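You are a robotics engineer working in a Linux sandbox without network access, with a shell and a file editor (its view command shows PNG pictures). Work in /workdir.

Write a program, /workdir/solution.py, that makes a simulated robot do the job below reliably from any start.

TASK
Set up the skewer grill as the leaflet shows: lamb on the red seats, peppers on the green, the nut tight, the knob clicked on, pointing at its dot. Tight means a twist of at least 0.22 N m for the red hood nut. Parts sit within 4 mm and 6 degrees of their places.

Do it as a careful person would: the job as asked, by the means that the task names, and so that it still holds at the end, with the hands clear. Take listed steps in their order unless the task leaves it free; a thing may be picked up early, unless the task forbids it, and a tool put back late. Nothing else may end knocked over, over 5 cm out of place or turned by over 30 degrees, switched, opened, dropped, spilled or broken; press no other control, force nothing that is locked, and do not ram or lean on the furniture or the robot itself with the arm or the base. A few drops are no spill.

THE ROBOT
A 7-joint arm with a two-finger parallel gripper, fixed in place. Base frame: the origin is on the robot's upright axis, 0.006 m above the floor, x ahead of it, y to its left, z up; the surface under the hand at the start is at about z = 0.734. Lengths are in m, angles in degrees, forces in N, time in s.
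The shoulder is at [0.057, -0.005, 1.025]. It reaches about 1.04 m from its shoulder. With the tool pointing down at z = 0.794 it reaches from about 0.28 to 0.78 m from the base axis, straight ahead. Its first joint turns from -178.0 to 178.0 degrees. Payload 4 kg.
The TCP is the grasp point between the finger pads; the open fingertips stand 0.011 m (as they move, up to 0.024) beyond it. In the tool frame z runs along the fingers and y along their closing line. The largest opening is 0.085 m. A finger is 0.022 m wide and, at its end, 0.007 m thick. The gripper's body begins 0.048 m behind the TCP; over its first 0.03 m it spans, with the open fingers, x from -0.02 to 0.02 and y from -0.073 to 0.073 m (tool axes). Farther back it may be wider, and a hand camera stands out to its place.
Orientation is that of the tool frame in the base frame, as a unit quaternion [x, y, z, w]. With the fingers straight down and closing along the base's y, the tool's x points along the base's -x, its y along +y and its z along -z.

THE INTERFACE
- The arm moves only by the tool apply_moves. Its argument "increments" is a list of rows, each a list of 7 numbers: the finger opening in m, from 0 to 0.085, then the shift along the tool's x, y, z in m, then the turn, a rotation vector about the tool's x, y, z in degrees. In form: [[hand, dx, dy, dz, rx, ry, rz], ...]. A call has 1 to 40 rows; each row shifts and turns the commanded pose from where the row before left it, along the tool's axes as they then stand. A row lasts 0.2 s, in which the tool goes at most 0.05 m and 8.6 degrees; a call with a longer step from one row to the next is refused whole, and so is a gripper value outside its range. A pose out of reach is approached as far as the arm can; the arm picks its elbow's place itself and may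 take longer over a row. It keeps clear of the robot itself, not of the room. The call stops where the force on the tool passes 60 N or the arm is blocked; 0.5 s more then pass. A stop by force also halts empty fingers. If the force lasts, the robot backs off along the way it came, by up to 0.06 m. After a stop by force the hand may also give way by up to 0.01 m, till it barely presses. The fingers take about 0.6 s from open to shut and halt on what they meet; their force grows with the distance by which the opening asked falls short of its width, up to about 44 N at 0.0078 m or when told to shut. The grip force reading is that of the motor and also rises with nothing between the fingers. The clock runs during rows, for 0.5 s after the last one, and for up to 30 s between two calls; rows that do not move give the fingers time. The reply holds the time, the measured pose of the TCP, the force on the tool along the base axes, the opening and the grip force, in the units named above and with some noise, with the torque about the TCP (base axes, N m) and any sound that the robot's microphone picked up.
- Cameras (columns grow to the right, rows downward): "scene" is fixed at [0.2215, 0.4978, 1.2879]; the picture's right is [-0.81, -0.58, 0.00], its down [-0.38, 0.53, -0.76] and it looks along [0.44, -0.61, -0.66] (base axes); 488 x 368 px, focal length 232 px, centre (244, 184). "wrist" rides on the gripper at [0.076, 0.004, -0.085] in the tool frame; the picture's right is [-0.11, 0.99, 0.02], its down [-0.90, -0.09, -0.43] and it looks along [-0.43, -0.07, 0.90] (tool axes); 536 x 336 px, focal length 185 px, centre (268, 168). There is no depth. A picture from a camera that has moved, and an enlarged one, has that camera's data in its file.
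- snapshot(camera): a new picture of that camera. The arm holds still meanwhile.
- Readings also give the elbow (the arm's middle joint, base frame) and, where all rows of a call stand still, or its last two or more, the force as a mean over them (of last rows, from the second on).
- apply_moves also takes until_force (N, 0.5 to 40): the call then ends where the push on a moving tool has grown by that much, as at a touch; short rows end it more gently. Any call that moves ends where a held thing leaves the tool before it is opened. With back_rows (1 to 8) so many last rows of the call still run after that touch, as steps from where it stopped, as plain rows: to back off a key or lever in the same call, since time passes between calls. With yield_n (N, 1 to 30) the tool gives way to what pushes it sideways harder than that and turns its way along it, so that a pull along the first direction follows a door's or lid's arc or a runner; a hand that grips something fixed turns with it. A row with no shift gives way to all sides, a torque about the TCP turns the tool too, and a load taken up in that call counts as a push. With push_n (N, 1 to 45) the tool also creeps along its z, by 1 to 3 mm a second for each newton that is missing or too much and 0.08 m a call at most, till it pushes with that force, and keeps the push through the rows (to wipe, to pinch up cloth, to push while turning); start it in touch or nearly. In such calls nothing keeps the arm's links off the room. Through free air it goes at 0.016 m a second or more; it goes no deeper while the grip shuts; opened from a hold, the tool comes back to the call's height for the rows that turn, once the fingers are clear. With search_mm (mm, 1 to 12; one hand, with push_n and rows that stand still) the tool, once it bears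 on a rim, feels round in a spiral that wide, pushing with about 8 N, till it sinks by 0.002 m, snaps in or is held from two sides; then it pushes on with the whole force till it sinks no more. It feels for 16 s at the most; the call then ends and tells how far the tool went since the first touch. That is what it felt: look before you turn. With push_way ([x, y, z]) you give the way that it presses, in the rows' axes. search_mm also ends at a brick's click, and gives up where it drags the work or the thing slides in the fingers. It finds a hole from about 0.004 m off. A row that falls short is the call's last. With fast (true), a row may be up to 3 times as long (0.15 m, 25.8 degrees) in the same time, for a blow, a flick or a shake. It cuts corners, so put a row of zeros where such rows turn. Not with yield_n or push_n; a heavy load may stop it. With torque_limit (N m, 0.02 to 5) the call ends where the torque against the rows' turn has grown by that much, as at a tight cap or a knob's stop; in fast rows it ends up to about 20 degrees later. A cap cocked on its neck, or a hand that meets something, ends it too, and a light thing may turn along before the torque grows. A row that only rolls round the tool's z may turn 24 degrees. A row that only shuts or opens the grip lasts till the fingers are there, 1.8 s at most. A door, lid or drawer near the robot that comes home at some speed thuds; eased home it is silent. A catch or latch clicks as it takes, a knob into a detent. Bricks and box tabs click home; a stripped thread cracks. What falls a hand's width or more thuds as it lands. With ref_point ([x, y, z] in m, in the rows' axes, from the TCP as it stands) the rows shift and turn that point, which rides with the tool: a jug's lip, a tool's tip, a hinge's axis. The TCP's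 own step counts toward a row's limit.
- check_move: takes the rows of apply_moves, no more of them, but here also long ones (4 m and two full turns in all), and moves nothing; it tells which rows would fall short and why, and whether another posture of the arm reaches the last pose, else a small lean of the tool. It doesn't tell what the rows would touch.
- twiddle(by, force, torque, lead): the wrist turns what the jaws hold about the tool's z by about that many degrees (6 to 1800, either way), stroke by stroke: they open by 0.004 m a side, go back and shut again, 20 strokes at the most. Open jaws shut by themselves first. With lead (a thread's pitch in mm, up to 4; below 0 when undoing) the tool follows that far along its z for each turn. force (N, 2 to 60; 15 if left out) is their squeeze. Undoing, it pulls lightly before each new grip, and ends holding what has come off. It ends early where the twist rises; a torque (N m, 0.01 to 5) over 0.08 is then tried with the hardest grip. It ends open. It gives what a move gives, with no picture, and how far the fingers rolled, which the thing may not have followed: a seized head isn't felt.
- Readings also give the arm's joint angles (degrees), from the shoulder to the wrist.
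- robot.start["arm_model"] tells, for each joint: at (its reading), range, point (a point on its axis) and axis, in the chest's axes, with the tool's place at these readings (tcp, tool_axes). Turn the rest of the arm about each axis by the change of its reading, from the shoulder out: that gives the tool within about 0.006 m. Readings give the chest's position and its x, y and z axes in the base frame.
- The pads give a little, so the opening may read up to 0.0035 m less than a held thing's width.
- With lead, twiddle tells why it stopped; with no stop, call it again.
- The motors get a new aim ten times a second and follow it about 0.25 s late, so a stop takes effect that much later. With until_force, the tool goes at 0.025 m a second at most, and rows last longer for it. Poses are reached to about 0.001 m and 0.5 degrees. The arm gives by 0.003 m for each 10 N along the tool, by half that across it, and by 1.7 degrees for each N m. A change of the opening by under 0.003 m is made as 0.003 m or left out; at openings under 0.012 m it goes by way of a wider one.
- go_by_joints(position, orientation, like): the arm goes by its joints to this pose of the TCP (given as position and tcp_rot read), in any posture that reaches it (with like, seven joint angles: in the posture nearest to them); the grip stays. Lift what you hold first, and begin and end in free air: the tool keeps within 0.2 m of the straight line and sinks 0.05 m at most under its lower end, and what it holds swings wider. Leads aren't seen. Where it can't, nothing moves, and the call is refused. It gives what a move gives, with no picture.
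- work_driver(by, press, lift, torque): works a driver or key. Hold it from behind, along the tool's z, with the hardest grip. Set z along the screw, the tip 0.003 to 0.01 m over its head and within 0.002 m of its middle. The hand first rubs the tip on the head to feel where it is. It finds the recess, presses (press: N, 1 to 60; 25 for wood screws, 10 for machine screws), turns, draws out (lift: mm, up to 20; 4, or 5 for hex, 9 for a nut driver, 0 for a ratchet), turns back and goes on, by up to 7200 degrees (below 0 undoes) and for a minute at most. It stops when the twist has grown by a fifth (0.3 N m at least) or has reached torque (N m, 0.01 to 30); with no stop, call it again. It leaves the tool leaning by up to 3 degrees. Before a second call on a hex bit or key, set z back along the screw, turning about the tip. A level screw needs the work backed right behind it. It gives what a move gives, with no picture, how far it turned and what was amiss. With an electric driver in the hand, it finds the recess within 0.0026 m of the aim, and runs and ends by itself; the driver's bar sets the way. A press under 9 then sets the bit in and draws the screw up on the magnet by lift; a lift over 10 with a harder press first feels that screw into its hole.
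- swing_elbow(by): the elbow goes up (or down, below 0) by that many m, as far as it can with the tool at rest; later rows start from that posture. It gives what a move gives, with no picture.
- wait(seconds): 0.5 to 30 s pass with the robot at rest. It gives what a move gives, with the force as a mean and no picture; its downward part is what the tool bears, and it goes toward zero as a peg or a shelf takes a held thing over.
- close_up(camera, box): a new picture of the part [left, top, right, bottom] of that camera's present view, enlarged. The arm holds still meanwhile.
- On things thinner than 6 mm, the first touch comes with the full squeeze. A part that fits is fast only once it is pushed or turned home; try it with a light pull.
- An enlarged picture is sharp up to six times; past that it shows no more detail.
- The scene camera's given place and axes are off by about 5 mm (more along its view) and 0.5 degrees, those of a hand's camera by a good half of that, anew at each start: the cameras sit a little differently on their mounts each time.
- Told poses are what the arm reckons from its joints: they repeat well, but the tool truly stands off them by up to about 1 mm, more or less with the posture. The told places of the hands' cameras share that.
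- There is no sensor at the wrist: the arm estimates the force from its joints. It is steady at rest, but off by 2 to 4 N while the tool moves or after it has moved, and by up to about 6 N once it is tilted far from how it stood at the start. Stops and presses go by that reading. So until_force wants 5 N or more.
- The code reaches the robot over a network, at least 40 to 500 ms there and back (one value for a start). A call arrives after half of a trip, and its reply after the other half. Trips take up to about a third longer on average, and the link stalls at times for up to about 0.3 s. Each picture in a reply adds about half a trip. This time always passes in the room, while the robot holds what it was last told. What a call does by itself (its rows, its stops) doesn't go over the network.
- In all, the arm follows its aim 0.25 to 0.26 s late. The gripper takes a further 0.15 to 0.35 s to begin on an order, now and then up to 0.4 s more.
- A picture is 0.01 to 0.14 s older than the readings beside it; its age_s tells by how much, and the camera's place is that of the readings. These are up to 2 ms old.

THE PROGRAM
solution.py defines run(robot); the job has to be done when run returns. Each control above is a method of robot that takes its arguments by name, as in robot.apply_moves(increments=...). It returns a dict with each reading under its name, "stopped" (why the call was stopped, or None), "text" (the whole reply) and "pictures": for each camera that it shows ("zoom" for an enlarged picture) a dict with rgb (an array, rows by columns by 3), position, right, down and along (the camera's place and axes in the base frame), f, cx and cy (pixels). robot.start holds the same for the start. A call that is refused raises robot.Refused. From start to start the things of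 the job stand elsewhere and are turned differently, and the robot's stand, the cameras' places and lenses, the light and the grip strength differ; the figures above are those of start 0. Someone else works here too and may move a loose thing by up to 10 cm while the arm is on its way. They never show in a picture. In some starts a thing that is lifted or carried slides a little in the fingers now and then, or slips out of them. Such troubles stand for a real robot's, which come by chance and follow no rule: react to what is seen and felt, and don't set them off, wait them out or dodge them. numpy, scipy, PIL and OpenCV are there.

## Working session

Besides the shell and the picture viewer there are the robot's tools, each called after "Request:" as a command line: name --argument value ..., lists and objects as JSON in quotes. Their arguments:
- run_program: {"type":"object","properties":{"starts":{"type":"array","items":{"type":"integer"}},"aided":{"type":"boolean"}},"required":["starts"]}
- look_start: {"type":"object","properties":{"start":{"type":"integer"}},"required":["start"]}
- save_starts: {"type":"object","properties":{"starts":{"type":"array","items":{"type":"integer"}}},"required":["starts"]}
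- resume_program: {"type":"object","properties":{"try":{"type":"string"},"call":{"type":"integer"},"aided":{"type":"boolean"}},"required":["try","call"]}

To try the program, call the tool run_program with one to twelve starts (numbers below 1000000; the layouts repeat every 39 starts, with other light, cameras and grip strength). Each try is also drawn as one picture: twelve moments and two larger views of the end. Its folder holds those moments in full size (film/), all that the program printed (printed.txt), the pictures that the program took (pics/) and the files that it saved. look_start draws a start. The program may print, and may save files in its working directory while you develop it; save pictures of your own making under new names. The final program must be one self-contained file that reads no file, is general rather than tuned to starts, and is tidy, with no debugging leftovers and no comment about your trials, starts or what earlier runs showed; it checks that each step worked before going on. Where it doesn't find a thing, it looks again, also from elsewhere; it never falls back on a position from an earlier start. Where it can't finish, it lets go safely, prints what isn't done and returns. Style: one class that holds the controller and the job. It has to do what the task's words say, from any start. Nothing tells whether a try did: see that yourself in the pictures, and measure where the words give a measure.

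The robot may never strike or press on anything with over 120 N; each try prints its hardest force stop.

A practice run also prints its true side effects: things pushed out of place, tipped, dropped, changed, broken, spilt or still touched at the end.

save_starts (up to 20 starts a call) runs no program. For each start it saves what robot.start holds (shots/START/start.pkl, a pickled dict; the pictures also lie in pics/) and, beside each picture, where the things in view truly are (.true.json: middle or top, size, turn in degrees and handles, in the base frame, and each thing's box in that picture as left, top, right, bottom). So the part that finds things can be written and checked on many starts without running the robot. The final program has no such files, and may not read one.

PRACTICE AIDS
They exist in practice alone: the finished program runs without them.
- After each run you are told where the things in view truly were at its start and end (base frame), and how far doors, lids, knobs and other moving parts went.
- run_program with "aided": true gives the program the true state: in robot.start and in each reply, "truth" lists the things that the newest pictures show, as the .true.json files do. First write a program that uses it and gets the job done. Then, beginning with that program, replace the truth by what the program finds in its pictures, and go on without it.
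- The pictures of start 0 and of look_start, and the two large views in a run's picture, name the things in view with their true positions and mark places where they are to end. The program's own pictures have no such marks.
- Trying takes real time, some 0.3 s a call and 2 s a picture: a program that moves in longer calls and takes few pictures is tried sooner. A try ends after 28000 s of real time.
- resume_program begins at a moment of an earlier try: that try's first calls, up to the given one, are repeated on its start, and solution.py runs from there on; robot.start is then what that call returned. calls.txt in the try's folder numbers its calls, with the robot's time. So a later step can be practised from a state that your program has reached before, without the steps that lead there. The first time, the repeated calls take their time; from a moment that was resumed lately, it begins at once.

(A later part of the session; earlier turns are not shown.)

```bash
cd /workdir && cat src/60_survey.py src/65_plan.py src/70_job.py
```

```text
    def sight_grill(self, view):
        """The grill as one picture shows it, or None."""
        seen = refine([view], refine([view], self.grill, (), (6, 6, 10, 0, 0, 3)))
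        if seen.score < 0.45:
            seen = refine([view], find_grill([view], self.grill.origin, 0.15, self.grill.scale))
        return seen if seen.score > 0.45 and trace(view, seen)[3].mean() > 0.35 else None

    def get_bearings(self):
        """Finds grill, leaflet and table in a picture from high up, and gives that picture."""
        for bearing in (12, 40, -15, 25, 0):
            centre = 0.58 * direction(bearing) + TABLE_HEIGHT * Z
            self.grill, self.palette = None, None
            self.unknown = [box(centre + 0.3 * X, np.eye(3), (0.6, 1.5, 0.26))]
            view = self.look(ring(centre, 0.6), 1.4, 0, 15, 0.6, 0)
            seen = refine([view], find_grill([view], centre, 0.4, 1.0))
            if seen.score > 0.45:
                scale = (view.eye[2] - TABLE_HEIGHT) / (view.eye[2] - seen.origin[2])
                self.grill = thing(GRILL, view.eye + scale * (seen.origin - view.eye), seen.axes, scale)
                self.fixed = [find_leaflet([view], self.grill.origin)]
                self.table = find_table([view], self.fixed[0])
                self.unknown = [box(self.table.origin, self.table.axes, (0.47, 0.6, 0.17)),
                                cylinder(self.grill.origin, Z, 0.11, 0, 0.22)]
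                return view
        raise RuntimeError('the grill was not found')

    def measure_grill(self, views):
        """Calibrates on the grill from these and further pictures; leaves out those from before it was moved."""
        sightings = [(view, seen) for view in views if (seen := self.sight_grill(view))]
        for _ in range(3):
            for stance in ((0, 35, 0.3, 0), (-90, 32, 0.34, 90), (90, 32, 0.34, -90), (0, 15, 0.42, 160)):
                view = self.look(ring(middle_of(self.grill), 0.13), 0.5, *stance)
                if seen := self.sight_grill(view):
                    sightings.append((view, seen))
                    self.grill = changed(seen, origin=np.append(seen.origin[:2], self.grill.origin[2]))
            while len(sightings) >= 5:
                errors, grill = calibrate(sightings, self.grill)
                if all(edge_score([corrected(view, errors)], grill) > 0.7 * seen.score for view, seen in sightings):
                    self.errors, self.grill = errors, changed(grill, score=np.median([seen.score for _, seen in sightings]))
                    self.camera = corrected(self.camera, errors)
                    return corrected(sightings[-1][0], errors)
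                del sightings[0]
        raise RuntimeError('the grill could not be measured')

    def pictures_of(self, points, grain, distance, roll=None):
        """Three pictures of a part of the table, from sides that differ from call to call."""
        twist = next(self.twists)
        return [self.look(points, grain, azimuth + twist, lean, distance, roll)
                for azimuth, lean in ((-65, 30), (180, 5), (65, 30))]

    def sweep(self):
        views = []
        for side in (0.27, -0.27):
            points = in_room(self.table, np.column_stack(grid((-0.45, 0.05), side + np.array((-0.36, 0.36)), 0.05)))
            roll = azimuth_of(self.table.axes[:, 0]) - azimuth_of(points.mean(0))
            views += self.pictures_of(points, 0.8, 0.56, roll)
        return views

    def missing(self, kind):
        return kind.count - sum(part.kind is kind for part in self.things() + [self.held] * bool(self.held))

    def detect(self, views, centre, radius):
        """Adds the missing parts that the pictures show on a disc of the table."""
        centre = np.append(centre[:2], self.grill.origin[2])
        for kind in (LAMB, PEPPER, HOOD, GUARD, NUT, KNOB, CUP):
            if self.missing(kind):
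                found = find_parts(views, kind, self.grill.scale, centre, radius, self.things(), self.missing(kind))
                self.loose += [changed(part, views=best_views(views, middle_of(part))) for part in found]

    def survey(self):
        """Finds the grill and all parts, and calibrates the camera on the way."""
        views = [self.get_bearings()] + self.sweep()
        view = self.measure_grill(views)
        views = [corrected(view, self.errors) for view in views]
        front = self.look(corners(in_room(self.table, (0.03, 0, 0.12)), 0.3), 1.0, 0, 40, 0.58, 0)
        leaflet = find_leaflet([views[0], front], self.grill.origin)
        self.table = find_table(views, leaflet)
        self.fixed = [leaflet, find_board(views, self.grill.origin, self.grill.scale)]
        self.detect(views[1:], in_room(self.table, (-0.23, 0, 0)), 0.62)
        self.flats = [part.origin for part in self.loose if part.kind in (CUP, HOOD) and part.axes[2, 2] > 0.998]
        self.unknown = []
        colours = sample(view.colours, project(view, in_room(self.grill, GRILL.paint[:48, :3]))[0]).reshape(6, 8, -1)
        redness = (colours[..., RED] - colours[..., GREEN]).mean(1)
        steps = ([(CUP, seat + 40 * Z) for seat in SEATS], [(GUARD, 40.5 * Z)],
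                 [(LAMB if red > np.median(redness) else PEPPER, seat + 44 * Z) for seat, red in zip(SEATS, redness)],
                 [(HOOD, 188 * Z)], [(NUT, 228 * Z)], [(KNOB, 127 * X + 30 * Z)])
        self.places = [Record(step=step, kind=kind, origin=origin * MM, done=False)
                       for step, places in enumerate(steps) for kind, origin in places]

    def search(self, centre, radius):
        """Looks anew at a part of the table: forgets what is gone from there and finds what is missing."""
        views = self.pictures_of(ring(np.append(centre[:2], self.grill.origin[2] + 0.04), radius + 0.06), 3 * radius, 0.25 + radius)
        self.loose = [part for part in self.loose if norm((middle_of(part) - centre)[:2]) > radius]
        self.detect(views, centre, radius + 0.04)


    def sits(self, place, views):
        """Whether pictures show a part in its place."""
        target, others = self.target(place), self.things(place)
        part, spread, lean = target, leeway(place.kind, 1) * (1, 1, 1, 0.5, 0.5, 1), 5
        if place.kind in SKEWERS:
            part, spread, lean = pivoted(target, 0.01, size=0.13), (0.5, 0.5, 0.7, 2, 2, 0), 6.5
        seen = refine(views, part, others, spread)
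        off, tilt = norm(seen.origin - target.origin), angle_between(seen.axes[:, 2], Z)
        self.note('sits', place.kind.name, seen.score, (seen.origin - target.origin) / MM, tilt, rotation_vector(seen.axes @ target.axes.T)[2])
        return seen.score > 0.35 and off < 3.5 * MM and tilt < lean

    # ------------------------------------------------------------ planning

    def crowding(self, gap, stops, axes, but=None):
        """For each path of the hand, the cost of coming near things; infinite where it would hit one."""
        solids = self.solids(but)
        floors, others = ([solid for solid in solids if wide == (not solid.round and solid.half[:2].min() > 0.1)]
                          for wide in (True, False))
        way = np.concatenate([np.linspace(a, b, int(norm(b - a).max() / 0.03) + 2)[1:]
                              for a, b in itertools.pairwise(stops)] + [stops[:1]])
        poses = way.reshape(-1, 3), np.tile(axes, (len(way), 1, 1))
        costs = 0
        for balls, group, least, ample in ((finger_balls(gap), floors, -2, 2), (finger_balls(gap), others, -4, 7),
                                           (self.body, solids, 3, 22)):
            gaps = clearance(balls, *poses, group, ample * MM).reshape(len(way), -1).min(0) / MM
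            costs = costs + np.where(gaps > least, 14 * ramp(gaps, ample, least) ** 3, np.inf)
        return costs

    def plan_pick(self, part, grip):
        """The best way to take a loose part with a grip: stand-off, grip and lifted place."""
        hold, poses = holding(part, grip), [part]
        if part.kind is GUARD:
            poses.append(placed(GUARD, middle_of(part), part.axes @ about(X, 180), part.scale))
        spins = about(Z, turns(24 if part.kind.round else 1))
        axes = np.concatenate([pose.axes @ about(Z, azimuth_of(pose.axes[2]) * part.kind.round) @ spins @ hold.axes.T
                               for pose in poses])
        positions = np.repeat([pose.origin for pose in poses], len(spins), 0) - axes @ hold.origin
        positions, axes = positions[axes[:, 2, 2] < -0.15], axes[axes[:, 2, 2] < -0.15]
        if not len(axes):
            return NO_PLAN
        up = part.axes[:, 2] if part.axes[2, 2] > 0.97 else Z
        stops = np.array([positions - 0.065 * axes[..., 2], positions, positions + 0.055 * up])
        costs = self.crowding(hold.width + 2 * FINGER_ROOM, stops, axes, part) + 3 * np.abs(axes[:, 2, 1]) + grip.cost
        return changed(self.best_posture(stops, axes, costs + self.ill_omen(positions, axes)), part=part, hold=hold)

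    def ill_omen(self, positions, axes):
        """The cost of tool poses for being like ones that have failed."""
        return sum(5 * (norm(positions - position) < 0.02) * (axes[..., 1] @ tried[:, 1]) ** 8
                   * (axes[..., 2] @ tried[:, 2]) ** 8 for position, tried in self.failures)

    def plan_put(self, hold, target, rise, but=None):
        """The best way to set a held part down as the target stands: hover, release and stand-off."""
        axes = target.axes @ about(Z, turns(24 if target.kind.round else 1)) @ hold.axes.T
        positions = target.origin - axes @ hold.origin
        stops = np.array([positions + rise * Z, positions, positions - 0.055 * axes[..., 2]])
        costs = self.crowding(hold.width + 8 * MM, stops, axes, but)
        return self.best_posture(stops, axes, costs + self.ill_omen(positions, axes))

    def plan_fit(self, hold, place):
        return self.plan_put(hold, self.target(place), (hold.kind.entry * hold.scale + 20) * MM)

    def free_spots(self, room):
        """Handy places on the table or the board that have this much room about them."""
        spots = in_room(self.table, np.column_stack(grid(np.arange(-0.36, 0, 0.03), np.arange(-0.48, 0.5, 0.03), 0)))
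        plate = solids_of(self.fixed[1])[0]
        inside = np.min(plate.half[:2] - np.abs((spots - plate.centre) @ plate.axes[:, :2]), 1)
        spots = np.vstack([(spots + np.outer(inside > 0, 2 * plate.half[2] * Z))[np.abs(inside) > room / 2]] + self.flats)
        gaps = np.min([distance_to(solid, spots + 0.02 * Z) for solid in self.solids()
                       if solid.round or solid.half[:2].min() < 0.1], 0)
        merits = (np.minimum(gaps, room) * 10 - np.abs(norm(spots[:, :2]) - 0.58) - 0.5 * norm(spots - self.position)
                  + 0.1 * (np.arange(len(spots))[::-1] < len(self.flats)))
        return spots[distinct(merits, spots, 0.08, 10)]

    def plan_park(self):
        """The best way to lay the held part down so that it can then be gripped better."""
        held, kind, best = self.held, self.held.kind, NO_PLAN
        grips = sorted((grip for grip in kind.grips if grip.final or grip.cost < held.grip.cost), key=lambda grip: grip.cost)
        rests = [(round(lean / 90) * 90, height) for lean, height, _, _ in kind.rests if not 0 < lean < 60]
        for (lean, height), spot in itertools.product(rests, self.free_spots(0.04 + 1.4 * kind.size)):
            for heading in (0, 40, -40, 80, -80) if lean == 90 else (0,):
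                axes = about(Z, azimuth_of(-spot) + heading) @ about(Y, lean)
                part = placed(kind, spot + height * held.scale * MM * Z, axes, held.scale)
                if best.cost < 5 + lean / 15 or any(clash(part, other) > 4 * MM for other in self.things()):
                    continue
                plan = self.plan_put(held, changed(part, kind=changed(kind, round=True)), 0.05)
                cost = plan.cost + lean / 15
                if cost < best.cost:
                    cost += min([self.plan_pick(part, grip).cost for grip in grips[:60]] + [REGRIP])
                    best = cheapest([best, changed(plan, cost=cost, part=part)])
        return best

    def burden(self, part):
        """The cost of what a part would drag along when it is lifted."""
        depths = [max(clash(changed(part, origin=part.origin + rise * Z), other) for rise in (0.012, 0.025, 0.04))
                  for other in self.loose if other is not part]
        return np.maximum(np.array(depths) / MM - 2, 0).sum()

    def plan_step(self, places):
        """Which part to take next and how, and its place; None for that where it must be regripped first."""
        options, best = [], NO_PLAN
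        farthest = {place.kind.name: place for place in sorted(places, key=lambda place: norm(self.target(place).origin))}
        for place in farthest.values():
            parts = [(part, self.burden(part)) for part in self.loose if part.kind is place.kind]
            nearness = -20 * norm(self.target(place).origin[:2])
            for grip in place.kind.grips if parts else ():
                fit = self.plan_fit(holding(parts[0][0], grip), place).cost if grip.final else np.inf
                cost = fit if np.isfinite(fit) else REGRIP
                options += [Record(cost=cost + nearness + burden + grip.cost, part=part, grip=grip,
                                   place=place if np.isfinite(fit) else None) for part, burden in parts]
        for option in sorted(options, key=lambda option: option.cost):
            if option.cost + 0.5 < best.cost:
                pick = self.plan_pick(option.part, option.grip)
                best = cheapest([best, changed(pick, cost=option.cost - option.grip.cost + pick.cost, place=option.place)])
        return required(best, f'no {places[0].kind.name} can be gripped')

    # ------------------------------------------------------------ taking and setting down

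    def still_there(self, view, part):
        others = self.things(part)
        return (norm(middle_of(part) - self.position) > 0.16 or trace(view, part, others)[3].mean() < 0.6
                or edge_score([view], part, others) > 0.2)

    def sight_again(self, part):
        """A loose part as it is seen from close by, provided that nothing has moved there."""
        others, view = self.things(part), self.shoot(corners(middle_of(part), 0.1), 0.45)
        seen = refine(part.views + [view], part, others, leeway(part.kind, 1.5))
        score = edge_score([view], seen, others)
        self.note('pregrasp', seen.score, score, (middle_of(seen) - middle_of(part)) / MM)
        if (score < max(0.3, refine([view], seen, others).score - 0.25)
                or not all(self.still_there(view, other) for other in self.loose if other is not part)):
            raise RuntimeError(f'things near the {part.kind.name} are not where they were')
        return seen

    def take(self, plan):
        """Goes to a part, makes sure where it lies, grips and lifts it."""
        part, hold = plan.part, plan.hold
        self.travel(plan)
        self.set_fingers(hold.width + 2 * FINGER_ROOM)
        self.doubt = middle_of(part)
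        seen = self.sight_again(part)
        turned = seen.axes @ part.axes.T
        position, axes = seen.origin + turned @ (plan.stops[1] - part.origin), turned @ plan.axes
        self.move(position - 0.045 * axes[:, 2], axes)
        if not self.feel_to(position):
            self.move(self.position - MM * axes[:, 2], axes)
        if norm(self.position - position) < 8 * MM:
            self.set_fingers(hold.width - part.kind.squeeze)
        if self.reply['finger_force'] < 5 or not -6 * MM < self.gap - hold.width < 2.5 * MM:
            self.failures.append((position, axes))
            self.set_fingers(hold.width + 2 * FINGER_ROOM)
            self.move(plan.stops[0])
            raise RuntimeError(f'the {part.kind.name} was not gripped')
        self.loose = [other for other in self.loose if other is not part]
        self.held = changed(hold, origin=hold.origin + (position - self.position) @ self.axes * (X + Z), gap=self.gap)
        self.move(self.aim[0] + plan.stops[2] - plan.stops[1], speed=0.06)
        self.check_hold()

    def hand_view(self):
        """A picture of the held part, with the camera given in the tool frame."""
        self.settle()
        balls = hull_balls(carried(self.held, self.position, self.axes))
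        view = self.shoot(np.vstack([corners(ball[:3], ball[3] + 0.014) for ball in balls]), 0.3)
        return changed(view, eye=self.camera.eye, axes=self.camera.axes)

    def check_hold(self):
        """Looks how the held part sits in the fingers."""
        view, before = self.hand_view(), self.held
        self.held = sight_hold(view, before)
        self.note('hold', self.held.score, (self.held.origin - before.origin) / MM, rotation_vector(self.held.axes @ before.axes.T))
        return view

    def check_point(self, hover):
        """Looks where a held skewer's point is, against a bare background near the hovering pose."""
        offsets = spread_over(np.zeros(3), 0.24, 0.04, (0, 0.05, 0.1))
        positions, axes = hover.stops[0] + offsets, np.tile(hover.axes, (len(offsets), 1, 1))
        point = self.held.origin
        beyond = ball_row(point, point + 0.35 * unit(point - self.camera.eye), 0.01)
        clutter = [solid for part in self.things() for solid in solids_of(part)]
        costs = 10 * norm(offsets) + 5 * ramp(clearance(beyond, positions, axes, clutter), 0.02, 0)
        costs[clearance(self.hand(), positions, axes, self.solids()) < 0.02] = np.inf
        self.travel(required(self.best_posture(positions[None], axes, costs), 'there is no room to look at the skewer'))
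        views, before = [self.check_hold()], self.held
        self.held = sight_point(views, before)
        if self.held.score < 0.55:
            self.move(self.aim[0] + 0.015 * Z)
            views.append(self.hand_view())
            self.held = sight_point(views, before)
        self.held = sight_point(views, sight_hold(views[-1], self.held))
        self.note('point', self.held.score, (self.held.origin - before.origin) @ before.axes / MM)
        if self.held.score < 0.25:
            raise RuntimeError("the skewer's point is out of sight")

    def let_go(self):
        """Opens the fingers and draws the hand back."""
        self.held = None
        self.doubt = self.position
        self.set_fingers(self.gap + 9 * MM)
        self.move(self.aim[0] - 0.055 * self.aim[1][:, 2], speed=0.06)
        self.settle()

    def park(self):
        """Lays the held part down on a free spot and looks how it came to rest."""
        plan = required(self.plan_park(), f'there is no room to lay the {self.held.kind.name} down')
        self.travel(plan)
        self.feel_to(plan.stops[1] - 2 * MM * Z, slow=0.025)
        self.let_go()
        self.search(middle_of(plan.part), 0.1)

    # ------------------------------------------------------------ fitting parts to the grill

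    def grill_near(self, point):
        """The grill as a picture from here shows it about a point, and that picture."""
        view = self.shoot(corners(point, 0.09), 0.5)
        grill, others = self.assembly()
        others += [carried(self.held, *self.tool_in(view))] if self.held else []
        if trace(view, grill, others)[3].sum() < 80:
            return self.grill, view
        seen = refine([view], grill, others, (1, 1, 0, 0, 0, 0.2))
        self.note('grill', seen.score, trace(view, grill, others)[3].sum(), (seen.origin - grill.origin) / MM)
        if seen.score < 0.25 or norm(seen.origin - grill.origin) > 4 * MM:
            raise RuntimeError('the grill is not where it was')
        return seen, view

    def height_over(self, target):
        return (carried(self.held, self.position, self.axes).origin - target.origin)[2]

    def line_up(self, place):
        """Brings the held part upright and right over its place, by sight; gives the tool's goal."""
        excuse = f'the {place.kind.name} cannot be fitted as it is held'
        if place.kind in SKEWERS:
            self.check_point(required(self.plan_fit(self.held, place), excuse))
        self.travel(required(self.plan_fit(self.held, place), excuse))
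        self.check_hold()
        target = self.target(place)
        target.origin = in_room(self.grill_near(target.origin)[0], place.origin)
        axes = swing(self.aim[1] @ self.held.axes[:, 2], Z) @ self.aim[1]
        if not place.kind.round:
            axes = target.axes @ self.held.axes.T
        rise = (place.kind.entry * target.scale + 6) * MM
        if not self.feel_to(target.origin + rise * Z - axes @ self.held.origin, axes):
            raise RuntimeError(f'the {place.kind.name} met something over its place')
        self.settle()
        return self.aim[0] + target.origin - carried(self.held, self.position, self.axes).origin, axes

    def fit(self, place):
        """Sets the held part into its place, lets go, and looks that it sits there."""
        position, axes = self.line_up(place)
        target, above = self.target(place), self.aim[0]
        self.feel_to(position + (place.kind.entry * target.scale - 6) * MM * Z, slow=0.02) and \
            self.feel_to(position - 5 * MM * Z)
        self.note('height', self.height_over(target) / MM)
        if self.height_over(target) > 5 * MM and place.kind not in SKEWERS:
            self.rows(np.zeros((2, 6)), push_n=10, search_mm=4, push_way=(-self.axes[2]).tolist())
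            self.note('searched', self.height_over(target) / MM)
            self.feel_to(self.position - (self.height_over(target) + 3 * MM) * Z, axes)
        if self.height_over(target) > 5 * MM:
            self.failures.append((position, axes))
            self.move(above + 0.01 * Z, axes, 0.05)
            raise RuntimeError(f'the {place.kind.name} did not go home')
        if place.kind in (NUT, KNOB):
            raise KeyboardInterrupt
        self.let_go()
        place.done = self.sits(place, [self.shoot(corners(middle_of(target), 0.04 + place.kind.size), 0.4)])
        if not place.done:
            raise RuntimeError(f'the {place.kind.name} does not sit in its place')

    # ------------------------------------------------------------ the job

    def step(self):
        """Fits one more part, in the leaflet's order, or brings one nearer to that."""
        step = min(place.step for place in self.places if not place.done)
        places = [place for place in self.places if place.step == step and not place.done]
        plan = self.plan_step(places)
        self.note('PLAN', plan.part.kind.name, plan.part.origin, plan.cost, plan.place and plan.place.origin, plan.hold.axes[:, 2], plan.joints)
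        self.take(plan)
        if plan.place:
            self.fit(plan.place)
        else:
            self.park()
```

```bash
cd /workdir && cat src/45_search.py; cat dev/go.py dev/trace.py dev/rv.py; cat dv.sh lg tx
```

```text
# ---------------------------------------------------------------- finding things

def middle_of(part):
    return in_room(part, part.kind.middle)


def placed(kind, middle, axes, scale):
    return thing(kind, middle - scale * axes @ kind.middle, axes, scale)


def pivoted(part, height, **traits):
    """A part that fits will turn about the point of its axis at this height."""
    return changed(part, kind=changed(part.kind, middle=height * Z, **traits))


def best_of(parts):
    return max(parts, key=lambda part: part.score)


def hull_balls(part):
    """Balls that fill a part."""
    rows = []
    for radius, low, high in np.array(part.kind.hull) * MM:
        size = min(radius, (high - low) / 2)
        outs = direction(np.linspace(0, 360, int(9 * (radius - size) / size) + 1, endpoint=False))
        rows += [ball_row(out + (low + size) * Z, out + (high - size) * Z, size) for out in outs * (radius - size)]
    balls = np.unique(np.vstack(rows).round(6), axis=0)
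    return np.column_stack([in_room(part, balls[:, :3]), balls[:, 3] * part.scale])


def solids_of(part):
    size = MM * part.scale
    return ([cylinder(part.origin, part.axes[:, 2], *np.multiply(row, size)) for row in part.kind.hull]
            + [box(in_room(part, np.add(low, high) * MM / 2), part.axes, np.subtract(high, low) * size / 2)
               for low, high in part.kind.blocks])


def within(view, points, border=0):
    pixels = project(view, points)[0]
    return np.all((pixels > border) & (pixels < np.array(view.free.shape[::-1]) - border), -1)


def distinct(scores, places, apart, count):
    """Indices of the best-scored places that lie apart from each other."""
    left, chosen = np.argsort(-scores), []
    while len(left) and len(chosen) < count:
        chosen.append(left[0])
        left = left[norm(places[left] - places[left[0]]) > apart]
    return np.array(chosen, int)


def thinned_outlines(views, part, others=(), most=80):
    """For each view, some outline points (from the part's middle) and their doubled normals."""
    outlines = []
    for view in views:
        points, _, normals, _ = trace(view, part)
        keep = np.flatnonzero(unhidden(view, in_room(part, points), others))
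        keep = keep[np.linspace(0, len(keep) - 1, most * len(keep) // max(len(points), 1)).astype(int)]
        outlines.append((view, (points[keep] - part.kind.middle) * part.scale, doubled(normals[keep]) / most))
    return outlines


def outline_scores(outlines, middles, axes, blur):
    """For each pose, how well outlines lie on the edges, these blurred by so many mm."""
    total = count = np.zeros(len(middles))
    for view, points, normals in outlines:
        pixels = project(view, middles[:, None] + points @ transposed(axes))[0]
        field = sample(soft_edges(view, blur * MM * pixels_per_metre(view, middles[0])), pixels)
        total = total + np.einsum('ijk,jk->i', field, normals)
        count = count + sample(view.free, pixels) @ norm(normals)
    return total / (count + 0.4)


def paint_scores(views, kind, scale, middles, axes):
    """For each pose, the share of a kind's coloured spots that the pictures bear out."""
    points = middles[:, None] + scale * (kind.paint[:, :3] - kind.middle) @ transposed(axes)
    total, count = np.zeros((2, len(middles)))
    for view in views if len(kind.paint) else ():
        seen = np.flatnonzero(within(view, middles, -100))
        column, row = np.clip(np.rint(project(view, points[seen])[0]).astype(int).T, 0,
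                              np.reshape(view.free.shape[::-1], (2, 1, 1)) - 1)
        facing = kind.paint[:, 3:6] @ apply(transposed(axes[seen]), unit(view.eye - middles[seen])).T
        weights = ramp(facing, -0.3, 0) * view.free[row, column]
        total[seen] += np.sum(weights * view.colours[row, column, kind.paint[:, 6:].astype(int)], 0)
        count[seen] += weights.sum(0)
    return total / (count + 0.15 * len(kind.paint) + 0.01)


def stride(kind, spread):
    """How far (mm) the largest of these shifts and turns moves a kind's outline."""
    return max(spread[:3].max(), np.radians(spread[3:].max()) * kind.size / MM)


def climb(kind, merit, middles, axes, spread, rounds, basis=np.eye(3)):
    """Poses bettered by random steps; each round keeps so many and steps by that share of 'spread'."""
    random = np.random.default_rng(0)
    scores = merit(middles, axes, 1)
    for count, share in rounds:
        pointers = np.hstack([axes[..., 2], axes[..., 0] * (not kind.round)]) * kind.size
        best = distinct(scores, np.hstack([middles, pointers]), 1.5 * share * stride(kind, spread) * MM, count)
        steps = random.normal(size=(len(best), 1000 // len(best), 6)) * spread * share
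        steps[:, 0] = 0
        middles = (middles[best, None] + steps[..., :3] @ basis.T * MM).reshape(-1, 3)
        turns, axis = steps[..., 3:] @ basis.T, axes[best, None, :, 2] * kind.round
        axes = (rotation(turns - axis * dot(turns, axis)[..., None]) @ axes[best, None]).reshape(-1, 3, 3)
        scores = merit(middles, axes, share)
    best = scores.argmax()
    return middles[best], axes[best], scores[best]


def leeway(kind, shift):
    """Shifts (mm) and turns that move a kind's outline by about 'shift', as far as it is free to."""
    return np.repeat([shift, np.degrees(shift * MM / kind.size)], 3) * kind.freedom


def refine(views, part, others=(), spread=None, basis=np.eye(3)):
    """A part fitted to the pictures, by shifts (mm) and turns of about 'spread' along the basis."""
    if not views:
        return changed(part, score=0.0)
    kind, scale = part.kind, part.scale
    spread = leeway(kind, 3) if spread is None else np.array(spread)
    outlines = thinned_outlines(views, part, others, 120)

    def merit(middles, axes, share):
        strayed = np.hstack([(middles - middle_of(part)) @ basis / MM, rotation_vector(axes @ part.axes.T) @ basis])
        return (outline_scores(outlines, middles, axes, 0.7 * max(stride(kind, spread) * share, 1))
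                + 0.5 * paint_scores(views, kind, scale, middles, axes) - 0.003 * norm(strayed / (spread + 0.01)) ** 2)

    def posed(value):
        return placed(kind, middle + basis @ value[:3] * MM, rotation(basis @ value[3:]) @ axes, scale)

    middle, axes, _ = climb(kind, merit, middle_of(part)[None], part.axes[None], spread,
                            ((1, 1), (10, 0.7), (8, 0.5), (5, 0.35), (3, 0.2)), basis)
    value = np.zeros(6)
    for reach in (1.5, 1, 1):
        value = solve(edge_targets(views, posed(value), reach * MM, others),
                      lambda trial, view, points: project(view, in_room(posed(trial), points))[0],
                      np.maximum(spread / 10, 1e-3), value)
    return changed(posed(value), score=edge_score(views, posed(value), others))


def by_colour(views, kind, scale, middles, table, tries=12000):
    """The pose above the table, near one of the likely middles, that best bears out a kind's colours."""
    def merit(middles, axes, _):
        lowest = np.min(middles[:, 2:] + axes[:, 2] @ ends.T, 1)
        return paint_scores(views, kind, scale, middles, axes) - 20 * np.maximum(table - lowest, 0)

    ends = scale * (np.vstack([kind.paint[:, :3], np.zeros(3)]) - kind.middle)
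    random = np.random.default_rng(0)
    axes = frame(random.normal(size=(tries, 3)) * random.choice([0.1, 9, 9], (tries, 1)) * kind.freedom[3] + Z)
    middle, axes, score = climb(kind, merit, random.choice(middles, tries), axes @ about(Z, random.uniform(0, 360, tries)),
                                leeway(kind, max(4, 80 * kind.size)),
                                ((100, 1), (60, 1), (40, 0.8), (25, 0.7), (15, 0.5), (10, 0.4), (5, 0.3), (3, 0.2)))
    return changed(placed(kind, middle, axes, scale), score=score)


def blob_scores(views, points, colours, size):
    """How much each point looks like the middle of a patch of these colours and this size."""
    total = count = 0
    for view in views:
        mask, width = view.colours[..., colours].max(-1) * view.free, size * view.f / view.distance
        blobs = cv2.GaussianBlur(mask, (0, 0), 0.2 * width) - 0.6 * cv2.blur(mask, (int(2.5 * width),) * 2)
        pixels = project(view, points)[0]
        total, count = total + sample(blobs, pixels), count + sample(view.free, pixels)
    return total / (count + 0.7)


def covered(view, part):
    """A view in which the pixels of a part tell nothing of colours any more."""
    mask = np.zeros(view.free.shape, np.uint8)
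    for radius, low, high in part.kind.hull:
        rims = np.vstack([radius * direction(np.arange(0, 360, 20)) + z * Z for z in (low, high)])
        cv2.fillConvexPoly(mask, cv2.convexHull(np.int32(np.rint(project(view, in_room(part, rims * MM))[0]))), 1)
    return changed(view, colours=np.where(mask[..., None], np.float32(0.25), view.colours))


def by_edges(views, kind, scale, spots, poses, step, count, plane=(X, Y)):
    """The likeliest poses of a kind, searched in steps (mm) over squares whose middles are 'spots'."""
    shifts = np.column_stack(grid(*[(np.arange(SQUARE) - (SQUARE - 1) / 2) * step * MM] * 2)) @ np.array(plane)
    found = []
    for spot, (axes, offset) in itertools.product(spots, poses):
        middles, showing = spot + offset + shifts, best_views(views, spot + offset)
        outlines = thinned_outlines(showing, placed(kind, spot + offset, axes, scale))
        scores = (outline_scores(outlines, middles, axes, 0.6 * step)
                  + 0.5 * paint_scores(showing, kind, scale, middles, np.tile(axes, (len(middles), 1, 1))))
        found += [changed(placed(kind, middles[i], axes, scale), score=scores[i])
                  for i in distinct(scores, shifts, 0.03, 3)]
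    return [found[i] for i in distinct(np.array([part.score for part in found]),
                                       np.array([middle_of(part) for part in found]), 0.02, count)]


def best_views(views, point, count=4):
    showing = [view for view in views if sample(view.free, project(view, point)[0]) > 0.5]
    return sorted(showing, key=lambda view: norm(view.eye - point))[:count]


def spread_over(centre, radius, step, heights=0):
    """Points of a grid over a disc, at heights above it."""
    along = np.arange(-(radius // step), radius // step + 1) * step
    points = np.column_stack(grid(along, along, heights))
    return centre + points[norm(points[:, :2]) <= radius]


def clash(part, other):
    """How deep two things reach into each other, thin rods aside."""
    balls = hull_balls(part)
    balls = balls[balls[:, 3] > 4 * MM]
    return max(np.max(balls[:, 3] - distance_to(solid, balls[:, :3])) for solid in solids_of(other))


def chosen(candidates, known, count, least):
    """The best candidates, upright ones rather, that stand clear of each other and of the known things."""
    kept = []
    for part in sorted(candidates, key=lambda part: -part.score * (7 + part.axes[2, 2] * (part.kind not in SKEWERS))):
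        if part.score > least and len(kept) < count and all(clash(part, other) < 12 * MM for other in known + kept):
            kept.append(part)
    return kept


def likely_middles(views, kind, centre, radius, known):
    """Free places whose colours suit a kind, their scores, and the views without the known things."""
    points = spread_over(centre, radius, 0.008, np.arange(0.012, 0.02 + kind.middle[2] * 1.1, 0.008))
    for other in known:
        views = [covered(view, other) for view in views] if len(other.kind.paint) else views
    scores = blob_scores(views, points, kind.colours, 0.03)
    points, scores = points[scores > 0.25], scores[scores > 0.25]
    free = np.all([distance_to(solid, points) > 3 * MM for other in known for solid in solids_of(other)], 0)
    return points[free], scores[free], views


def find_skewers(views, kind, scale, centre, radius, known, count):
    found = []
    for _ in range(count + 2):
        middles, _, masked = likely_middles(views, kind, centre, radius, known + found)
        if not len(middles) or len(chosen(found, known, count, 0.42)) == count:
            break
        part = by_colour(masked, kind, scale, middles, centre[2])
        found.append(refine(best_views(views, middle_of(part)), part, known + chosen(found, known, count, 0.42)))
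        found[-1].score *= ramp(part.score, 0.2, 0.5)
    return chosen(found, known, count, 0.36)


def find_parts(views, kind, scale, centre, radius, known, count):
    """Up to 'count' things of a kind that lie on a disc of the table, apart from the known things."""
    if kind in SKEWERS:
        return find_skewers(views, kind, scale, centre, radius, known, count)
    spots = spread_over(centre, radius + SQUARE * kind.step * MM / 2, SQUARE * kind.step * MM)
    if len(kind.paint):
        middles, scores, _ = likely_middles(views, kind, centre, radius, known)
        spots = middles[distinct(scores, middles, 0.03, 8)] * (X + Y) + centre * Z
    found = []
    for lean, height, azimuths, spins in kind.rests:
        sure = chosen(found, known, count, kind.sure)
        if len(sure) == count:
            break
        poses = [(about(Z, azimuth) @ about(Y, lean) @ about(Z, spin), (height + under) * MM * scale * Z)
                 for azimuth, spin, under in itertools.product(azimuths, spins, (5,) if lean else (0, 10))]
        for part in by_edges(views, kind, scale, spots, poses, kind.step, count + 12):
            if all(clash(part, other) < 14 * MM for other in known + sure):
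                showing = best_views(views, middle_of(part))
                part = refine(showing, refine(showing, part, known, leeway(kind, 4)), known)
                found.append(part)
    return chosen(found, known, count, 0.8 * kind.sure)


def find_grill(views, centre, radius, scale):
    """The likeliest pose of the grill by its coloured seats and dark control box."""
    points = spread_over(centre, radius, 0.01, GRILL.middle[2])
    spots = points[distinct(blob_scores(views, points, [RED_OR_GREEN], 0.3), points, 0.09, 6)]
    rough = best_of(by_colour(views, GRILL, scale, spread_over(spot, 0.06, 0.003), -np.inf) for spot in spots)
    axes = about(Z, turns(6)) @ rough.axes
    scores = paint_scores(views, GRILL, scale, np.tile(middle_of(rough), (6, 1)), axes)
    return changed(rough, axes=axes[scores.argmax()], score=scores.max())


def calibrate(sightings, grill):
    """The errors of camera and joints, and the grill, from pairs of a view and the grill as fitted to it alone."""
    def posed(value):
        return thing(GRILL, grill.origin + value[13:16] * MM, about(Z, value[16]) @ grill.axes, grill.scale + value[17])

    targets = [edge_targets([view], seen, MM, ())[0] for view, seen in sightings]
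    spread = np.array([3] * 3 + [0.3] * 3 + [0.1] * 7 + [30] * 3 + [10, 0.1]) / 3
    value = np.zeros(18)
    for slack in (100, 10, 3, 1, 1):
        value = solve([changed(target, span=target.span * slack) for target in targets],
                      lambda trial, view, points: project(corrected(view, trial[:13]), in_room(posed(trial), points))[0],
                      spread * slack, value)
    return value[:13], posed(value)


def find_board(views, centre, scale):
    points = spread_over(centre, 0.5, 0.01)
    spot = points[blob_scores(views, points, [WOOD], 0.28).argmax()]
    poses = [(axes, BOARD.middle * Z * scale) for axes in about(Z, turns(90))]
    showing = best_views(views, spot, 6)
    return best_of(refine(showing, refine(showing, part, (), leeway(BOARD, 6)))
                   for part in by_edges(views, BOARD, scale, [spot], poses, 9, 5))


def find_leaflet(views, centre):
    leaning = about(Z, np.arange(-48, 49, 6)) @ about(Y, LEAFLET.lean)
    rough = by_edges(views, LEAFLET, 1.0, spread_over(centre + 0.25 * X, 0.25, 0.16),
                     [(axes, axes @ LEAFLET.middle) for axes in leaning], 8, 6)
    return best_of(refine(views, part, (), leeway(LEAFLET, 8)) for part in rough)


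def find_table(views, leaflet):
    poses = [(axes, np.zeros(3)) for axes in about(Z, azimuth_of(leaflet.axes[:, 0]) + np.arange(-20, 20.1, 0.7))]
    return best_of(refine(views, part, (), leeway(TABLE, 8))
                   for part in by_edges(views, TABLE, 1.0, [leaflet.origin], poses, 9, 4))



def point_scores(view, skewer, points, axes):
    """For each pose of a skewer, how well a picture shows its rod tapering to an end at the point."""
    lines = ((0.6, 0.3), (2.3, 5.4), 0.6), ((2.5, 7), (2.5, 14), 0.4), ((2.5, -5), (2.5, 2), -0.3)
    across = unit(np.cross(axes[..., 2], view.eye - points))
    total = 0
    for (start, end, weight), side in itertools.product(lines, (-1, 1)):
        plane = np.stack([side * across, axes[..., 2]], 1) * MM * skewer.scale
        pixels = project(view, points[:, None] + np.linspace(start, end, 6) @ plane)[0]
        field = sample(view.edges, pixels)
        power = np.maximum(-dot(field, doubled(unit(pixels[:, -1:] - pixels[:, :1]))) - 0.8 * norm(field), 0) * 5
        total = total + weight / 2 * np.mean(np.sqrt(power) / (np.sqrt(power) + 2), 1)
    return total


def sight_point(views, skewer):
    """A held skewer, turned about its handle until its point is where the pictures show it."""
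    def poses(axes):
        return in_room(skewer, pivot) - skewer.scale * axes @ pivot, axes

    pivot, pitches = skewer.grip.height * Z, np.arange(-70, 41)
    points, axes = poses(about(Y, pitches) @ skewer.axes)
    colours = paint_scores(views, skewer.kind, skewer.scale, points + skewer.scale * axes @ skewer.kind.middle, axes)
    rough = pitches[np.argmax(colours + 0.2 * (pitches == 0))]
    pitch, roll = grid(np.arange(-14, 14, 0.2), np.arange(-3, 3, 0.1))
    points, axes = poses(about(Y, rough + pitch) @ about(np.cross(Y, skewer.axes[:, 2]), roll) @ skewer.axes)
    scores = np.mean([point_scores(view, skewer, points, axes) for view in views], 0)
    best = np.argmax(scores - 0.03 * np.log1p(pitch ** 2 / 4 + roll ** 2))
    return changed(skewer, origin=points[best], axes=axes[best], score=scores[best])


def sight_hold(view, held):
    """How a part sits in the fingers, where it may have slid or turned; all is in the tool frame."""
    part = pivoted(held, held.grip.height)
    play = leeway(part.kind, 0.6) * (1, 0.6, 1, 0.3, 0.6, 0.3)
    if held.kind in SKEWERS:
        part, play = pivoted(held, held.grip.height, shape=held.kind.shape[-1:]), np.array([1, 0.5, 1, 0, 0, 0])
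    kept = refine([view], part, (), play)
    poses = [(axes, np.zeros(3)) for axes in about(Y, np.unique(np.arange(-8, 9) * 5 * play[4])) @ part.axes]
    slid = best_of(refine([view], rough, (), 2 * play)
                   for rough in by_edges([view], part.kind, part.scale, [middle_of(part)], poses, 1.8, 2, (X, Z)))
    part = slid if slid.score > max(kept.score + 0.1, 0.5) else kept
    return changed(held, origin=part.origin, axes=part.axes, score=part.score)

def run(robot):
    j,L=start_job(robot,STATE)
    try:
        if not STATE:
            j.survey(); j.note('errors',j.errors,j.grill.origin,j.grill.scale,j.grill.score,j.table.score)
            j.note(' '.join('%s:%.2f/%.0f'%(p.kind.name[:3],p.score,angle_between(p.axes[:,2],Z)) for p in j.things()))
        while True:
            j.save(); j.step()
    except BaseException: traceback.print_exc(file=L); j.save()
    if 'truth' in robot.start: print([(t['name'][:5],t['centre'],t.get('tilt'),t.get('foot_top_z')) for t in robot.snapshot(camera='scene')['truth'] if 'cup' not in t['name']],file=L)
    L.close()

# ---- development tail: logging, pictures and state
import pickle,time,traceback,os
np.set_printoptions(precision=3,suppress=True,linewidth=220,legacy='1.25')
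def crop(v,parts,p,size=.1,px=200,others=()):
    z=px/(size*pixels_per_metre(v,p)); u=project(v,p)[0]; M=np.array([[z,0,px/2-z*u[0]],[0,z,px/2-z*u[1]]])
    im=cv2.warpAffine(np.float32(v.rgb),M,(px,px),flags=cv2.INTER_CUBIC); im=np.uint8(np.clip(im*min(2.5,235/(np.percentile(im,98)+1)),0,255))[...,::-1].copy()
    for part in parts:
        _,u,_,seen=trace(v,part,[o for o in others if o is not part])
        for x,y in np.rint(u[seen]*z+M[:,2]).astype(int):
            if 0<=x<px and 0<=y<px: im[y,x]=(255,255,0)
    return im
KINDS={k.name:k for k in (GRILL,TABLE,LEAFLET,BOARD,CUP,GUARD,HOOD,LAMB,PEPPER,NUT,KNOB)}
class Pk(pickle.Pickler):
    def persistent_id(s,o):
        if type(o) is Record:
            if KINDS.get(getattr(o,'name',0)) is o: return ('kind',o.name)
            if hasattr(o,'file'): return ('view',o.file,o.eye,o.axes)
def read_view(f):
    v=pickle.load(open(f,'rb')); v.rgb=np.float32(cv2.imdecode(v.rgb,1)); v.free=np.float32(cv2.imdecode(v.free,0)); v.file=f; return classify(prepare(v),v.palette)
class Up(pickle.Unpickler):
    def __init__(s,f): super().__init__(open(f,'rb')); s.dir=os.path.dirname(f); s.c={}
    def persistent_load(s,i):
        if i[0]=='kind': return KINDS[i[1]]
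        f=os.path.join(s.dir,i[1])
        if f not in s.c: s.c[f]=read_view(f)
        return changed(s.c[f],eye=i[2],axes=i[3])
class Spy:
    def __init__(s,robot,L): s.r=robot; s.n=0; s.L=L; s.start=robot.start; s.Refused=robot.Refused; s.T=open('texts.txt','w')
    def __getattr__(s,name):
        def f(**kw):
            s.n+=1
            try: r=getattr(s.r,name)(**kw)
            except s.Refused as e: s.n-=1; print('   REFUSED',s.n,name,e,kw.get('like') and np.round(kw['like']),file=s.L,flush=True); raise
            extra={k:v for k,v in r.items() if k not in('time_s','position','tcp_rot','force','torque','finger_gap','finger_force','joint angles','elbow','chest position','chest axes','text','pictures','truth') and v is not None and 'mean' not in k and 'allow' not in k and not k.startswith('stopped ')}
            if 'as much as was asked' in str(extra.get('stopped')): extra['stopped']='touch'
            if name!='close_up':
                print('#',s.n,name,{k:(v if k!='increments' else (len(v),np.round(v[0],4).tolist())) for k,v in kw.items() if k not in('like','orientation')},'\n',r['text'],file=s.T,flush=True)
                if extra: print('   call',s.n,name,extra,'F',r.get('force'),file=s.L,flush=True)
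            return r
        return f
def start_job(robot,state=None):
    L=open('log.txt','w'); t0=time.time(); spy=Spy(robot,L); J=GrillJob; G=globals(); last={}
    def note(s,*a): print('%.0f/%.0f #%d'%(time.time()-t0,s.reply['time_s'],spy.n),*[round(x,2) if isinstance(x,float) else x.round(1) if isinstance(x,np.ndarray) and np.abs(x).max()>1 else x for x in a],file=L,flush=True)
    def save(s): Pk(open('state%04d.pkl'%spy.n,'wb')).dump({k:v for k,v in vars(s).items() if k not in('robot','twists')}); s.note('state saved')
    J.note=note; J.save=save; shoot=J.shoot; ref=refine
    def shoot2(s,*a):
        v=shoot(s,*a); f='view%04d.pkl'%spy.n
        w=Record(**{k:x for k,x in vars(v).items() if k not in('tones','edges','fields','colours')}); w.palette=s.palette
        w.rgb=cv2.imencode('.png',np.uint8(np.clip(v.rgb+.5,0,255)))[1]; w.free=cv2.imencode('.png',np.uint8(v.free))[1]
        pickle.dump(w,open(f,'wb')); v.file=f; last['v']=v; last['i']=0; return v
    def refine2(views,part,others=(),*a,**k):
        p=ref(views,part,others,*a,**k)
        if views and views[-1] is last.get('v') and last['i']<6:
            Pk(open('fit%04d_%d.pkl'%(spy.n,last['i']),'wb')).dump((views,changed(part,views=0),[changed(o,views=0) for o in others],a,k,changed(p,views=0))); last['i']+=1
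        return p
    J.shoot=shoot2; G['refine']=refine2
    if state:
        j=J.__new__(J); vars(j).update(Up(state).load()); j.robot=spy; j.twists=itertools.cycle((0,0,35,-35,-20)); spy.n=int(state[-8:-4])
        for p in j.places:
            if not hasattr(p,'done'): p.done=bool(p.part)
        vars(j).setdefault('failures',[]); vars(j).setdefault('doubt',None)
    else: j=J(spy)
    return j,L
# helpers to look at the views/states of a run
import sys; sys.path.insert(0,'/workdir')
exec(open('/workdir/main.py').read()); exec(open('/workdir/dev/trace.py').read())
import glob
def states(run): return sorted(glob.glob('/workdir/runs/%s/state*.pkl'%run))
def job(run,i=0):
    f=states(run)[i] if isinstance(i,int) else '/workdir/runs/%s/state%s.pkl'%(run,i)
    j=GrillJob.__new__(GrillJob); vars(j).update(Up(f).load()); j.note=print; j.twists=itertools.cycle((0,35,-35)); return j
def views(run,j=None,n=None):
    vs=[read_view(f) for f in sorted(glob.glob('/workdir/runs/%s/view*.pkl'%run))[:n]]
    return [corrected(v,j.errors) for v in vs] if j else vs
def drawn(v,parts,z=1,others=()):
    im=np.uint8(np.clip(v.rgb,0,255))[...,::-1]; im=cv2.resize(im,None,fx=z,fy=z,interpolation=cv2.INTER_AREA if z<1 else cv2.INTER_CUBIC).copy()
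    for part in parts:
        _,u,_,seen=trace(v,part,[o for o in others if o is not part])
        for x,y in np.rint((u[seen]+.5)*z-.5).astype(int):
            if 0<=x<im.shape[1] and 0<=y<im.shape[0]: im[y,x]=(255,255,0)
    return im
def sheet(ims,cols,name):
    h=max(i.shape[0] for i in ims); w=max(i.shape[1] for i in ims); rows=-(-len(ims)//cols); S=np.zeros((rows*h,cols*w,3),np.uint8)
    for k,i in enumerate(ims): S[k//cols*h:k//cols*h+i.shape[0],k%cols*w:k%cols*w+i.shape[1]]=i
    cv2.imwrite('/workdir/v/%s.png'%name,S)
def save(j,f): Pk(open(f,'wb')).dump({k:v for k,v in vars(j).items() if k not in('robot','twists','note')})
def redetect(run):
    j=job(run); vs=views(run,j,7); j.loose=[]; t=time.time(); j.detect(vs[1:],in_room(j.table,(-0.23,0,0)),0.62)
    print(run,'%.0fs'%(time.time()-t),' '.join('%s:%.2f/%.0f'%(p.kind.name[:3],p.score,angle_between(p.axes[:,2],Z)) for p in j.loose)); return j,vs
def fits(run,ns,name='a',cols=3,h=420):
    ims=[]
    for n in ns:
        fs=sorted(glob.glob('/workdir/runs/%s/fit%04d_*.pkl'%(run,n))); vs,p0,others,a,k,p=Up(fs[-1]).load(); v=vs[-1]
        im=drawn(v,[p],min(h/v.rgb.shape[0],536/v.rgb.shape[1]),others); cv2.putText(im,str(n),(4,16),0,.5,(0,255,255)); ims.append(im)
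    sheet(ims,cols,name)
#!/bin/bash
# ./dv.sh tail.py [state]
cd /workdir; if [ -n "$2" ]; then echo "STATE='/workdir/$2'" > dev/_s.py; else echo "STATE=None" > dev/_s.py; fi; ./mk.sh dev/trace.py dev/_s.py $1
#!/bin/bash
# compact log
for r in "$@"; do echo "== $r"; grep -v -e '^ *[~^]*$' -e '^  File' -e Traceback -e 'state saved' /workdir/runs/$r/log.txt | sed -e 's/  */ /g' -e 's/\[ /[/g' -e 's/ \]/]/g' -e 's#^[0-9]*/[0-9]* ##'; done
#!/usr/bin/env python3
import sys,re
t=open('/workdir/runs/%s/texts.txt'%sys.argv[1]).read(); a,b=int(sys.argv[2]),int(sys.argv[3])
for c in re.split(r'^# ',t,flags=re.M)[1:]:
    if a<=int(c.split()[0])<=b: print(' '.join(l.strip() for l in c.split('\n') if not re.match(r' ?(chest|elbow|joint|tcp_rot|mean force)',l)).replace('apply_moves','mv').replace("'increments': ",'').replace('finger_',''))
```

```bash
cd /workdir && ./lg 016_start0; ./tx 016_start0 404 470 | cut -c1-330; ls runs/016_start0 runs/016_start0/film | head -80; ./tx 015_start0 392 403 | cut -c1-400
```

```text
== 016_start0
#403 PLAN lamb skewer [0.625 -0.223 0.769] 4.36 None [-0.94 0. 0.342] [-25.7 58.6 0. 51.9 8.6 61.6 133.6]
#407 pregrasp 0.68 0.67 [-0.059 -0.226 -0.727]
#414 hold 0.76 [8.9 -0.7 -14.8] [-0. -0. -0.]
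 REFUSED 415 go_by_joints it found no way there; nothing moved [24. 44. 0. 56. -24. 107. 15.]
 j.save(); j.step()
 self.park()
 self.travel(plan)
 self.swing_to(via, *forward(self.arm, via)[:2])
 self.read(self.robot.go_by_joints(position=((position - shift) @ turned).tolist(), like=joints.tolist(),
 orientation=Rotation.from_matrix(turned.T @ axes).as_quat().tolist()))
 try: r=getattr(s.r,name)(**kw)
Refused: it found no way there; nothing moved
[('skewe', [0.521, 0.03, 0.852], 0, [0.734, 0.97]), ('lamb ', [0.528, -0.039, 0.857], 3, [0.778, 0.936]), ('peppe', [0.594, -0.025, 0.857], 3, [0.778, 0.936]), ('lamb ', [0.613, 0.038, 0.857], 3, [0.778, 0.936]), ('peppe', [0.511, 0.145, 0.778], 113, [0.724, 0.831]), ('lamb ', [0.627, -0.282, 0.992], 73, [0.948, 1.036]), ('peppe', [0.682, -0.395, 0.751], 94, [0.724, 0.779]), ('heate', [0.547, 0.022, 0.843], 0, [0.775, 0.91]), ('grill', [0.363, -0.246, 0.76], 0, [0.744, 0.775]), ('red h', [0.764, 0.164, 0.745], 0, [0.734, 0.757])]
404 go_by_joints {'position': [0.5531268504003218, 0.13625703190763788, 1.0913372014050153]} time_s: 565.9 position: [0.5528, 0.1358, 1.0918] force: [-1.5, -0.2, -2.1] torque: [-0.25, -0.36, 0.14] gap: 0.0212 force: 0.1 
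405 go_by_joints {'position': [0.6703824112005144, -0.33860177507879197, 0.8298184176895166]} time_s: 570.2 position: [0.6699, -0.3394, 0.8298] force: [-0.5, -0.3, -2.2] torque: [-0.17, -0.23, -0.04] gap: 0.0212 force: 0.0 
406 mv {(1, [0.0251, 0.0, 0.0, 0.0, 0.0, 0.0, 0.0])} time_s: 571.5 position: [0.6709, -0.3387, 0.8302] force: [-0.6, -0.4, -1.5] torque: [-0.25, -0.18, 0.05] gap: 0.0252 force: 0.0 
408 mv {(1, [0.0251, 0.0008, -0.0003, 0.0194, 0.0532, -1.2249, 0.154])} time_s: 573.3 position: [0.6706, -0.3417, 0.8106] force: [0.9, -0.1, -1.0] torque: [-0.14, -0.03, -0.11] gap: 0.0252 force: 0.1 
409 mv {(7, [0.0251, -0.0, 0.0, 0.0047, 0.0, 0.0, 0.0]), 'until_force': 6} time_s: 575.3 position: [0.6734, -0.348, 0.7783] force: [-0.1, -1.0, -0.5] torque: [-0.05, -0.13, 0.0] gap: 0.0252 force: 0.1 
410 mv {(6, [0.0251, -0.0, 0.0, 0.002, 0.0, 0.0, 0.0]), 'until_force': 6} time_s: 577.1 position: [0.6745, -0.3506, 0.7668] force: [1.1, -0.6, -1.0] torque: [-0.06, 0.07, -0.12] gap: 0.0252 force: 0.0 
411 mv {(1, [0.0096, 0.0, 0.0, 0.0, 0.0, 0.0, 0.0])} time_s: 578.3 position: [0.6754, -0.3505, 0.7671] force: [3.3, -0.6, -0.2] torque: [-0.25, -0.04, -0.28] gap: 0.0133 force: 15.6 
412 mv {(5, [0.0096, -0.0023, -0.0, -0.0107, 0.0, 0.0, 0.0])} time_s: 580.7 position: [0.6749, -0.3502, 0.821] force: [0.6, -1.9, -1.6] torque: [-0.05, -0.37, 0.0] gap: 0.0125 force: 13.8 
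413 wait {'seconds': 0.5} time_s: 581.8 position: [0.6749, -0.3501, 0.821] force: [0.6, -2.0, -1.7] torque: [-0.04, -0.34, 0.01] gap: 0.0125 force: 14.3 
415 go_by_joints {'position': [0.6485224128671317, -0.33581487981378727, 1.0305562884397408]} time_s: 585.1 position: [0.6484, -0.3354, 1.0302] force: [-0.1, 0.9, -1.4] torque: [-0.19, 0.0, -0.14] gap: 0.0125 force: 14.3 
runs/016_start0:
calls.txt
film
film.png
fit0407_0.pkl
fit0407_1.pkl
log.txt
pics
printed.txt
solution.py
state0403.pkl
state0415.pkl
texts.txt
view0407.pkl
view0414.pkl

runs/016_start0/film:
00_404s.png
01_426s.png
02_426s.png
03_451s.png
04_475s.png
05_501s.png
06_501s.png
07_529s.png
08_558s.png
09_585s.png
10_585s.png
11_586s.png
395 mv {(2, [0.0068, 0.0018, -0.0004, 0.0025, -0.0, -0.0, 0.0])} time_s: 554.1 position: [0.5643, 0.0974, 0.9562] force: [-0.8, -0.3, -2.6] torque: [-0.38, -0.07, 0.22] gap: 0.0125 force: 26.0 
396 wait {'seconds': 0.5} time_s: 555.2 position: [0.5643, 0.0976, 0.9566] force: [-0.9, -0.3, -2.7] torque: [-0.38, -0.08, 0.22] gap: 0.0125 force: 25.5 
397 mv {(6, [0.0068, 0.0034, -0.0002, 0.0031, 0.0, 0.0, 0.0]), 'until_force': 6} time_s: 557.1 position: [0.5626, 0.0972, 0.9291] force: [-2.9, 1.1, -3.7] torque: [-0.23, -0.43, 0.31] gap: 0.0125 force: 25.1 
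398 mv {(6, [0.0068, 0.0015, -0.0001, 0.0014, 0.0, 0.0, 0.0]), 'until_force': 6} time_s: 558.7 position: [0.5621, 0.0973, 0.925] force: [-2.5, -0.8, -1.8] torque: [-0.05, -0.36, 0.12] gap: 0.0119 force: 25.2 stopped in row 5: the force on the tool changed by as much as was asked; the commanded pose now lies on the row's line, as far along as the tool got 
399 mv {(1, [0.0215, 0.0, 0.0, 0.0, 0.0, 0.0, 0.0])} time_s: 559.8 position: [0.5621, 0.0973, 0.925] force: [-2.7, -0.9, -1.7] torque: [-0.08, -0.35, 0.13] gap: 0.0212 force: 0.0 
400 mv {(5, [0.0215, -0.0, 0.0, -0.011, 0.0, 0.0, 0.0])} time_s: 561.4 position: [0.5533, 0.1371, 0.9621] force: [-0.7, -2.2, -2.8] torque: [-0.13, -0.24, 0.24] gap: 0.0212 force: 0.0 
401 wait {'seconds': 0.5} time_s: 562.5 position: [0.5532, 0.1366, 0.9617] force: [-0.8, -2.4, -2.9] torque: [-0.12, -0.24, 0.24] gap: 0.0212 force: 0.0 
```

```bash
cd /workdir && cat runs/016_start0/printed.txt | tail -20; tail -25 runs/016_start0/calls.txt | cut -c1-200; tail -16 runs/015_start0/calls.txt | cut -c1-200; python3 -c "
import cv2,glob,numpy as np
fs=sorted(glob.glob('runs/016_start0/film/*.png'))[7:11]
ims=[cv2.imread(f) for f in fs]; print(ims[0].shape)
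cv2.imwrite('v/a.png',np.vstack([np.hstack(ims[:2]),np.hstack(ims[2:])]))"
```

```text
392 551.6 s close_up
393 551.8 s close_up
394 552.0 s close_up
395 553.3 s apply_moves
396 554.5 s wait
397 556.3 s apply_moves
398 558.0 s apply_moves
399 559.2 s apply_moves
400 560.9 s apply_moves
401 562.0 s wait
402 562.1 s close_up
403 562.3 s close_up
404 565.9 s go_by_joints
405 570.2 s go_by_joints
406 571.5 s apply_moves
407 571.6 s close_up
408 573.3 s apply_moves
409 575.3 s apply_moves
410 577.1 s apply_moves
411 578.3 s apply_moves
412 580.7 s apply_moves
413 581.8 s wait
414 582.0 s close_up
415 585.1 s go_by_joints
416 585.4 s snapshot
388 547.2 s go_by_joints
389 550.0 s go_by_joints
390 551.1 s go_by_joints
391 552.3 s wait
392 552.4 s close_up
393 552.6 s close_up
394 552.8 s close_up
395 554.1 s apply_moves
396 555.2 s wait
397 557.1 s apply_moves
398 558.7 s apply_moves
399 559.8 s apply_moves
400 561.4 s apply_moves
401 562.5 s wait
402 562.6 s close_up
403 562.8 s close_up
(400, 640, 3)
```

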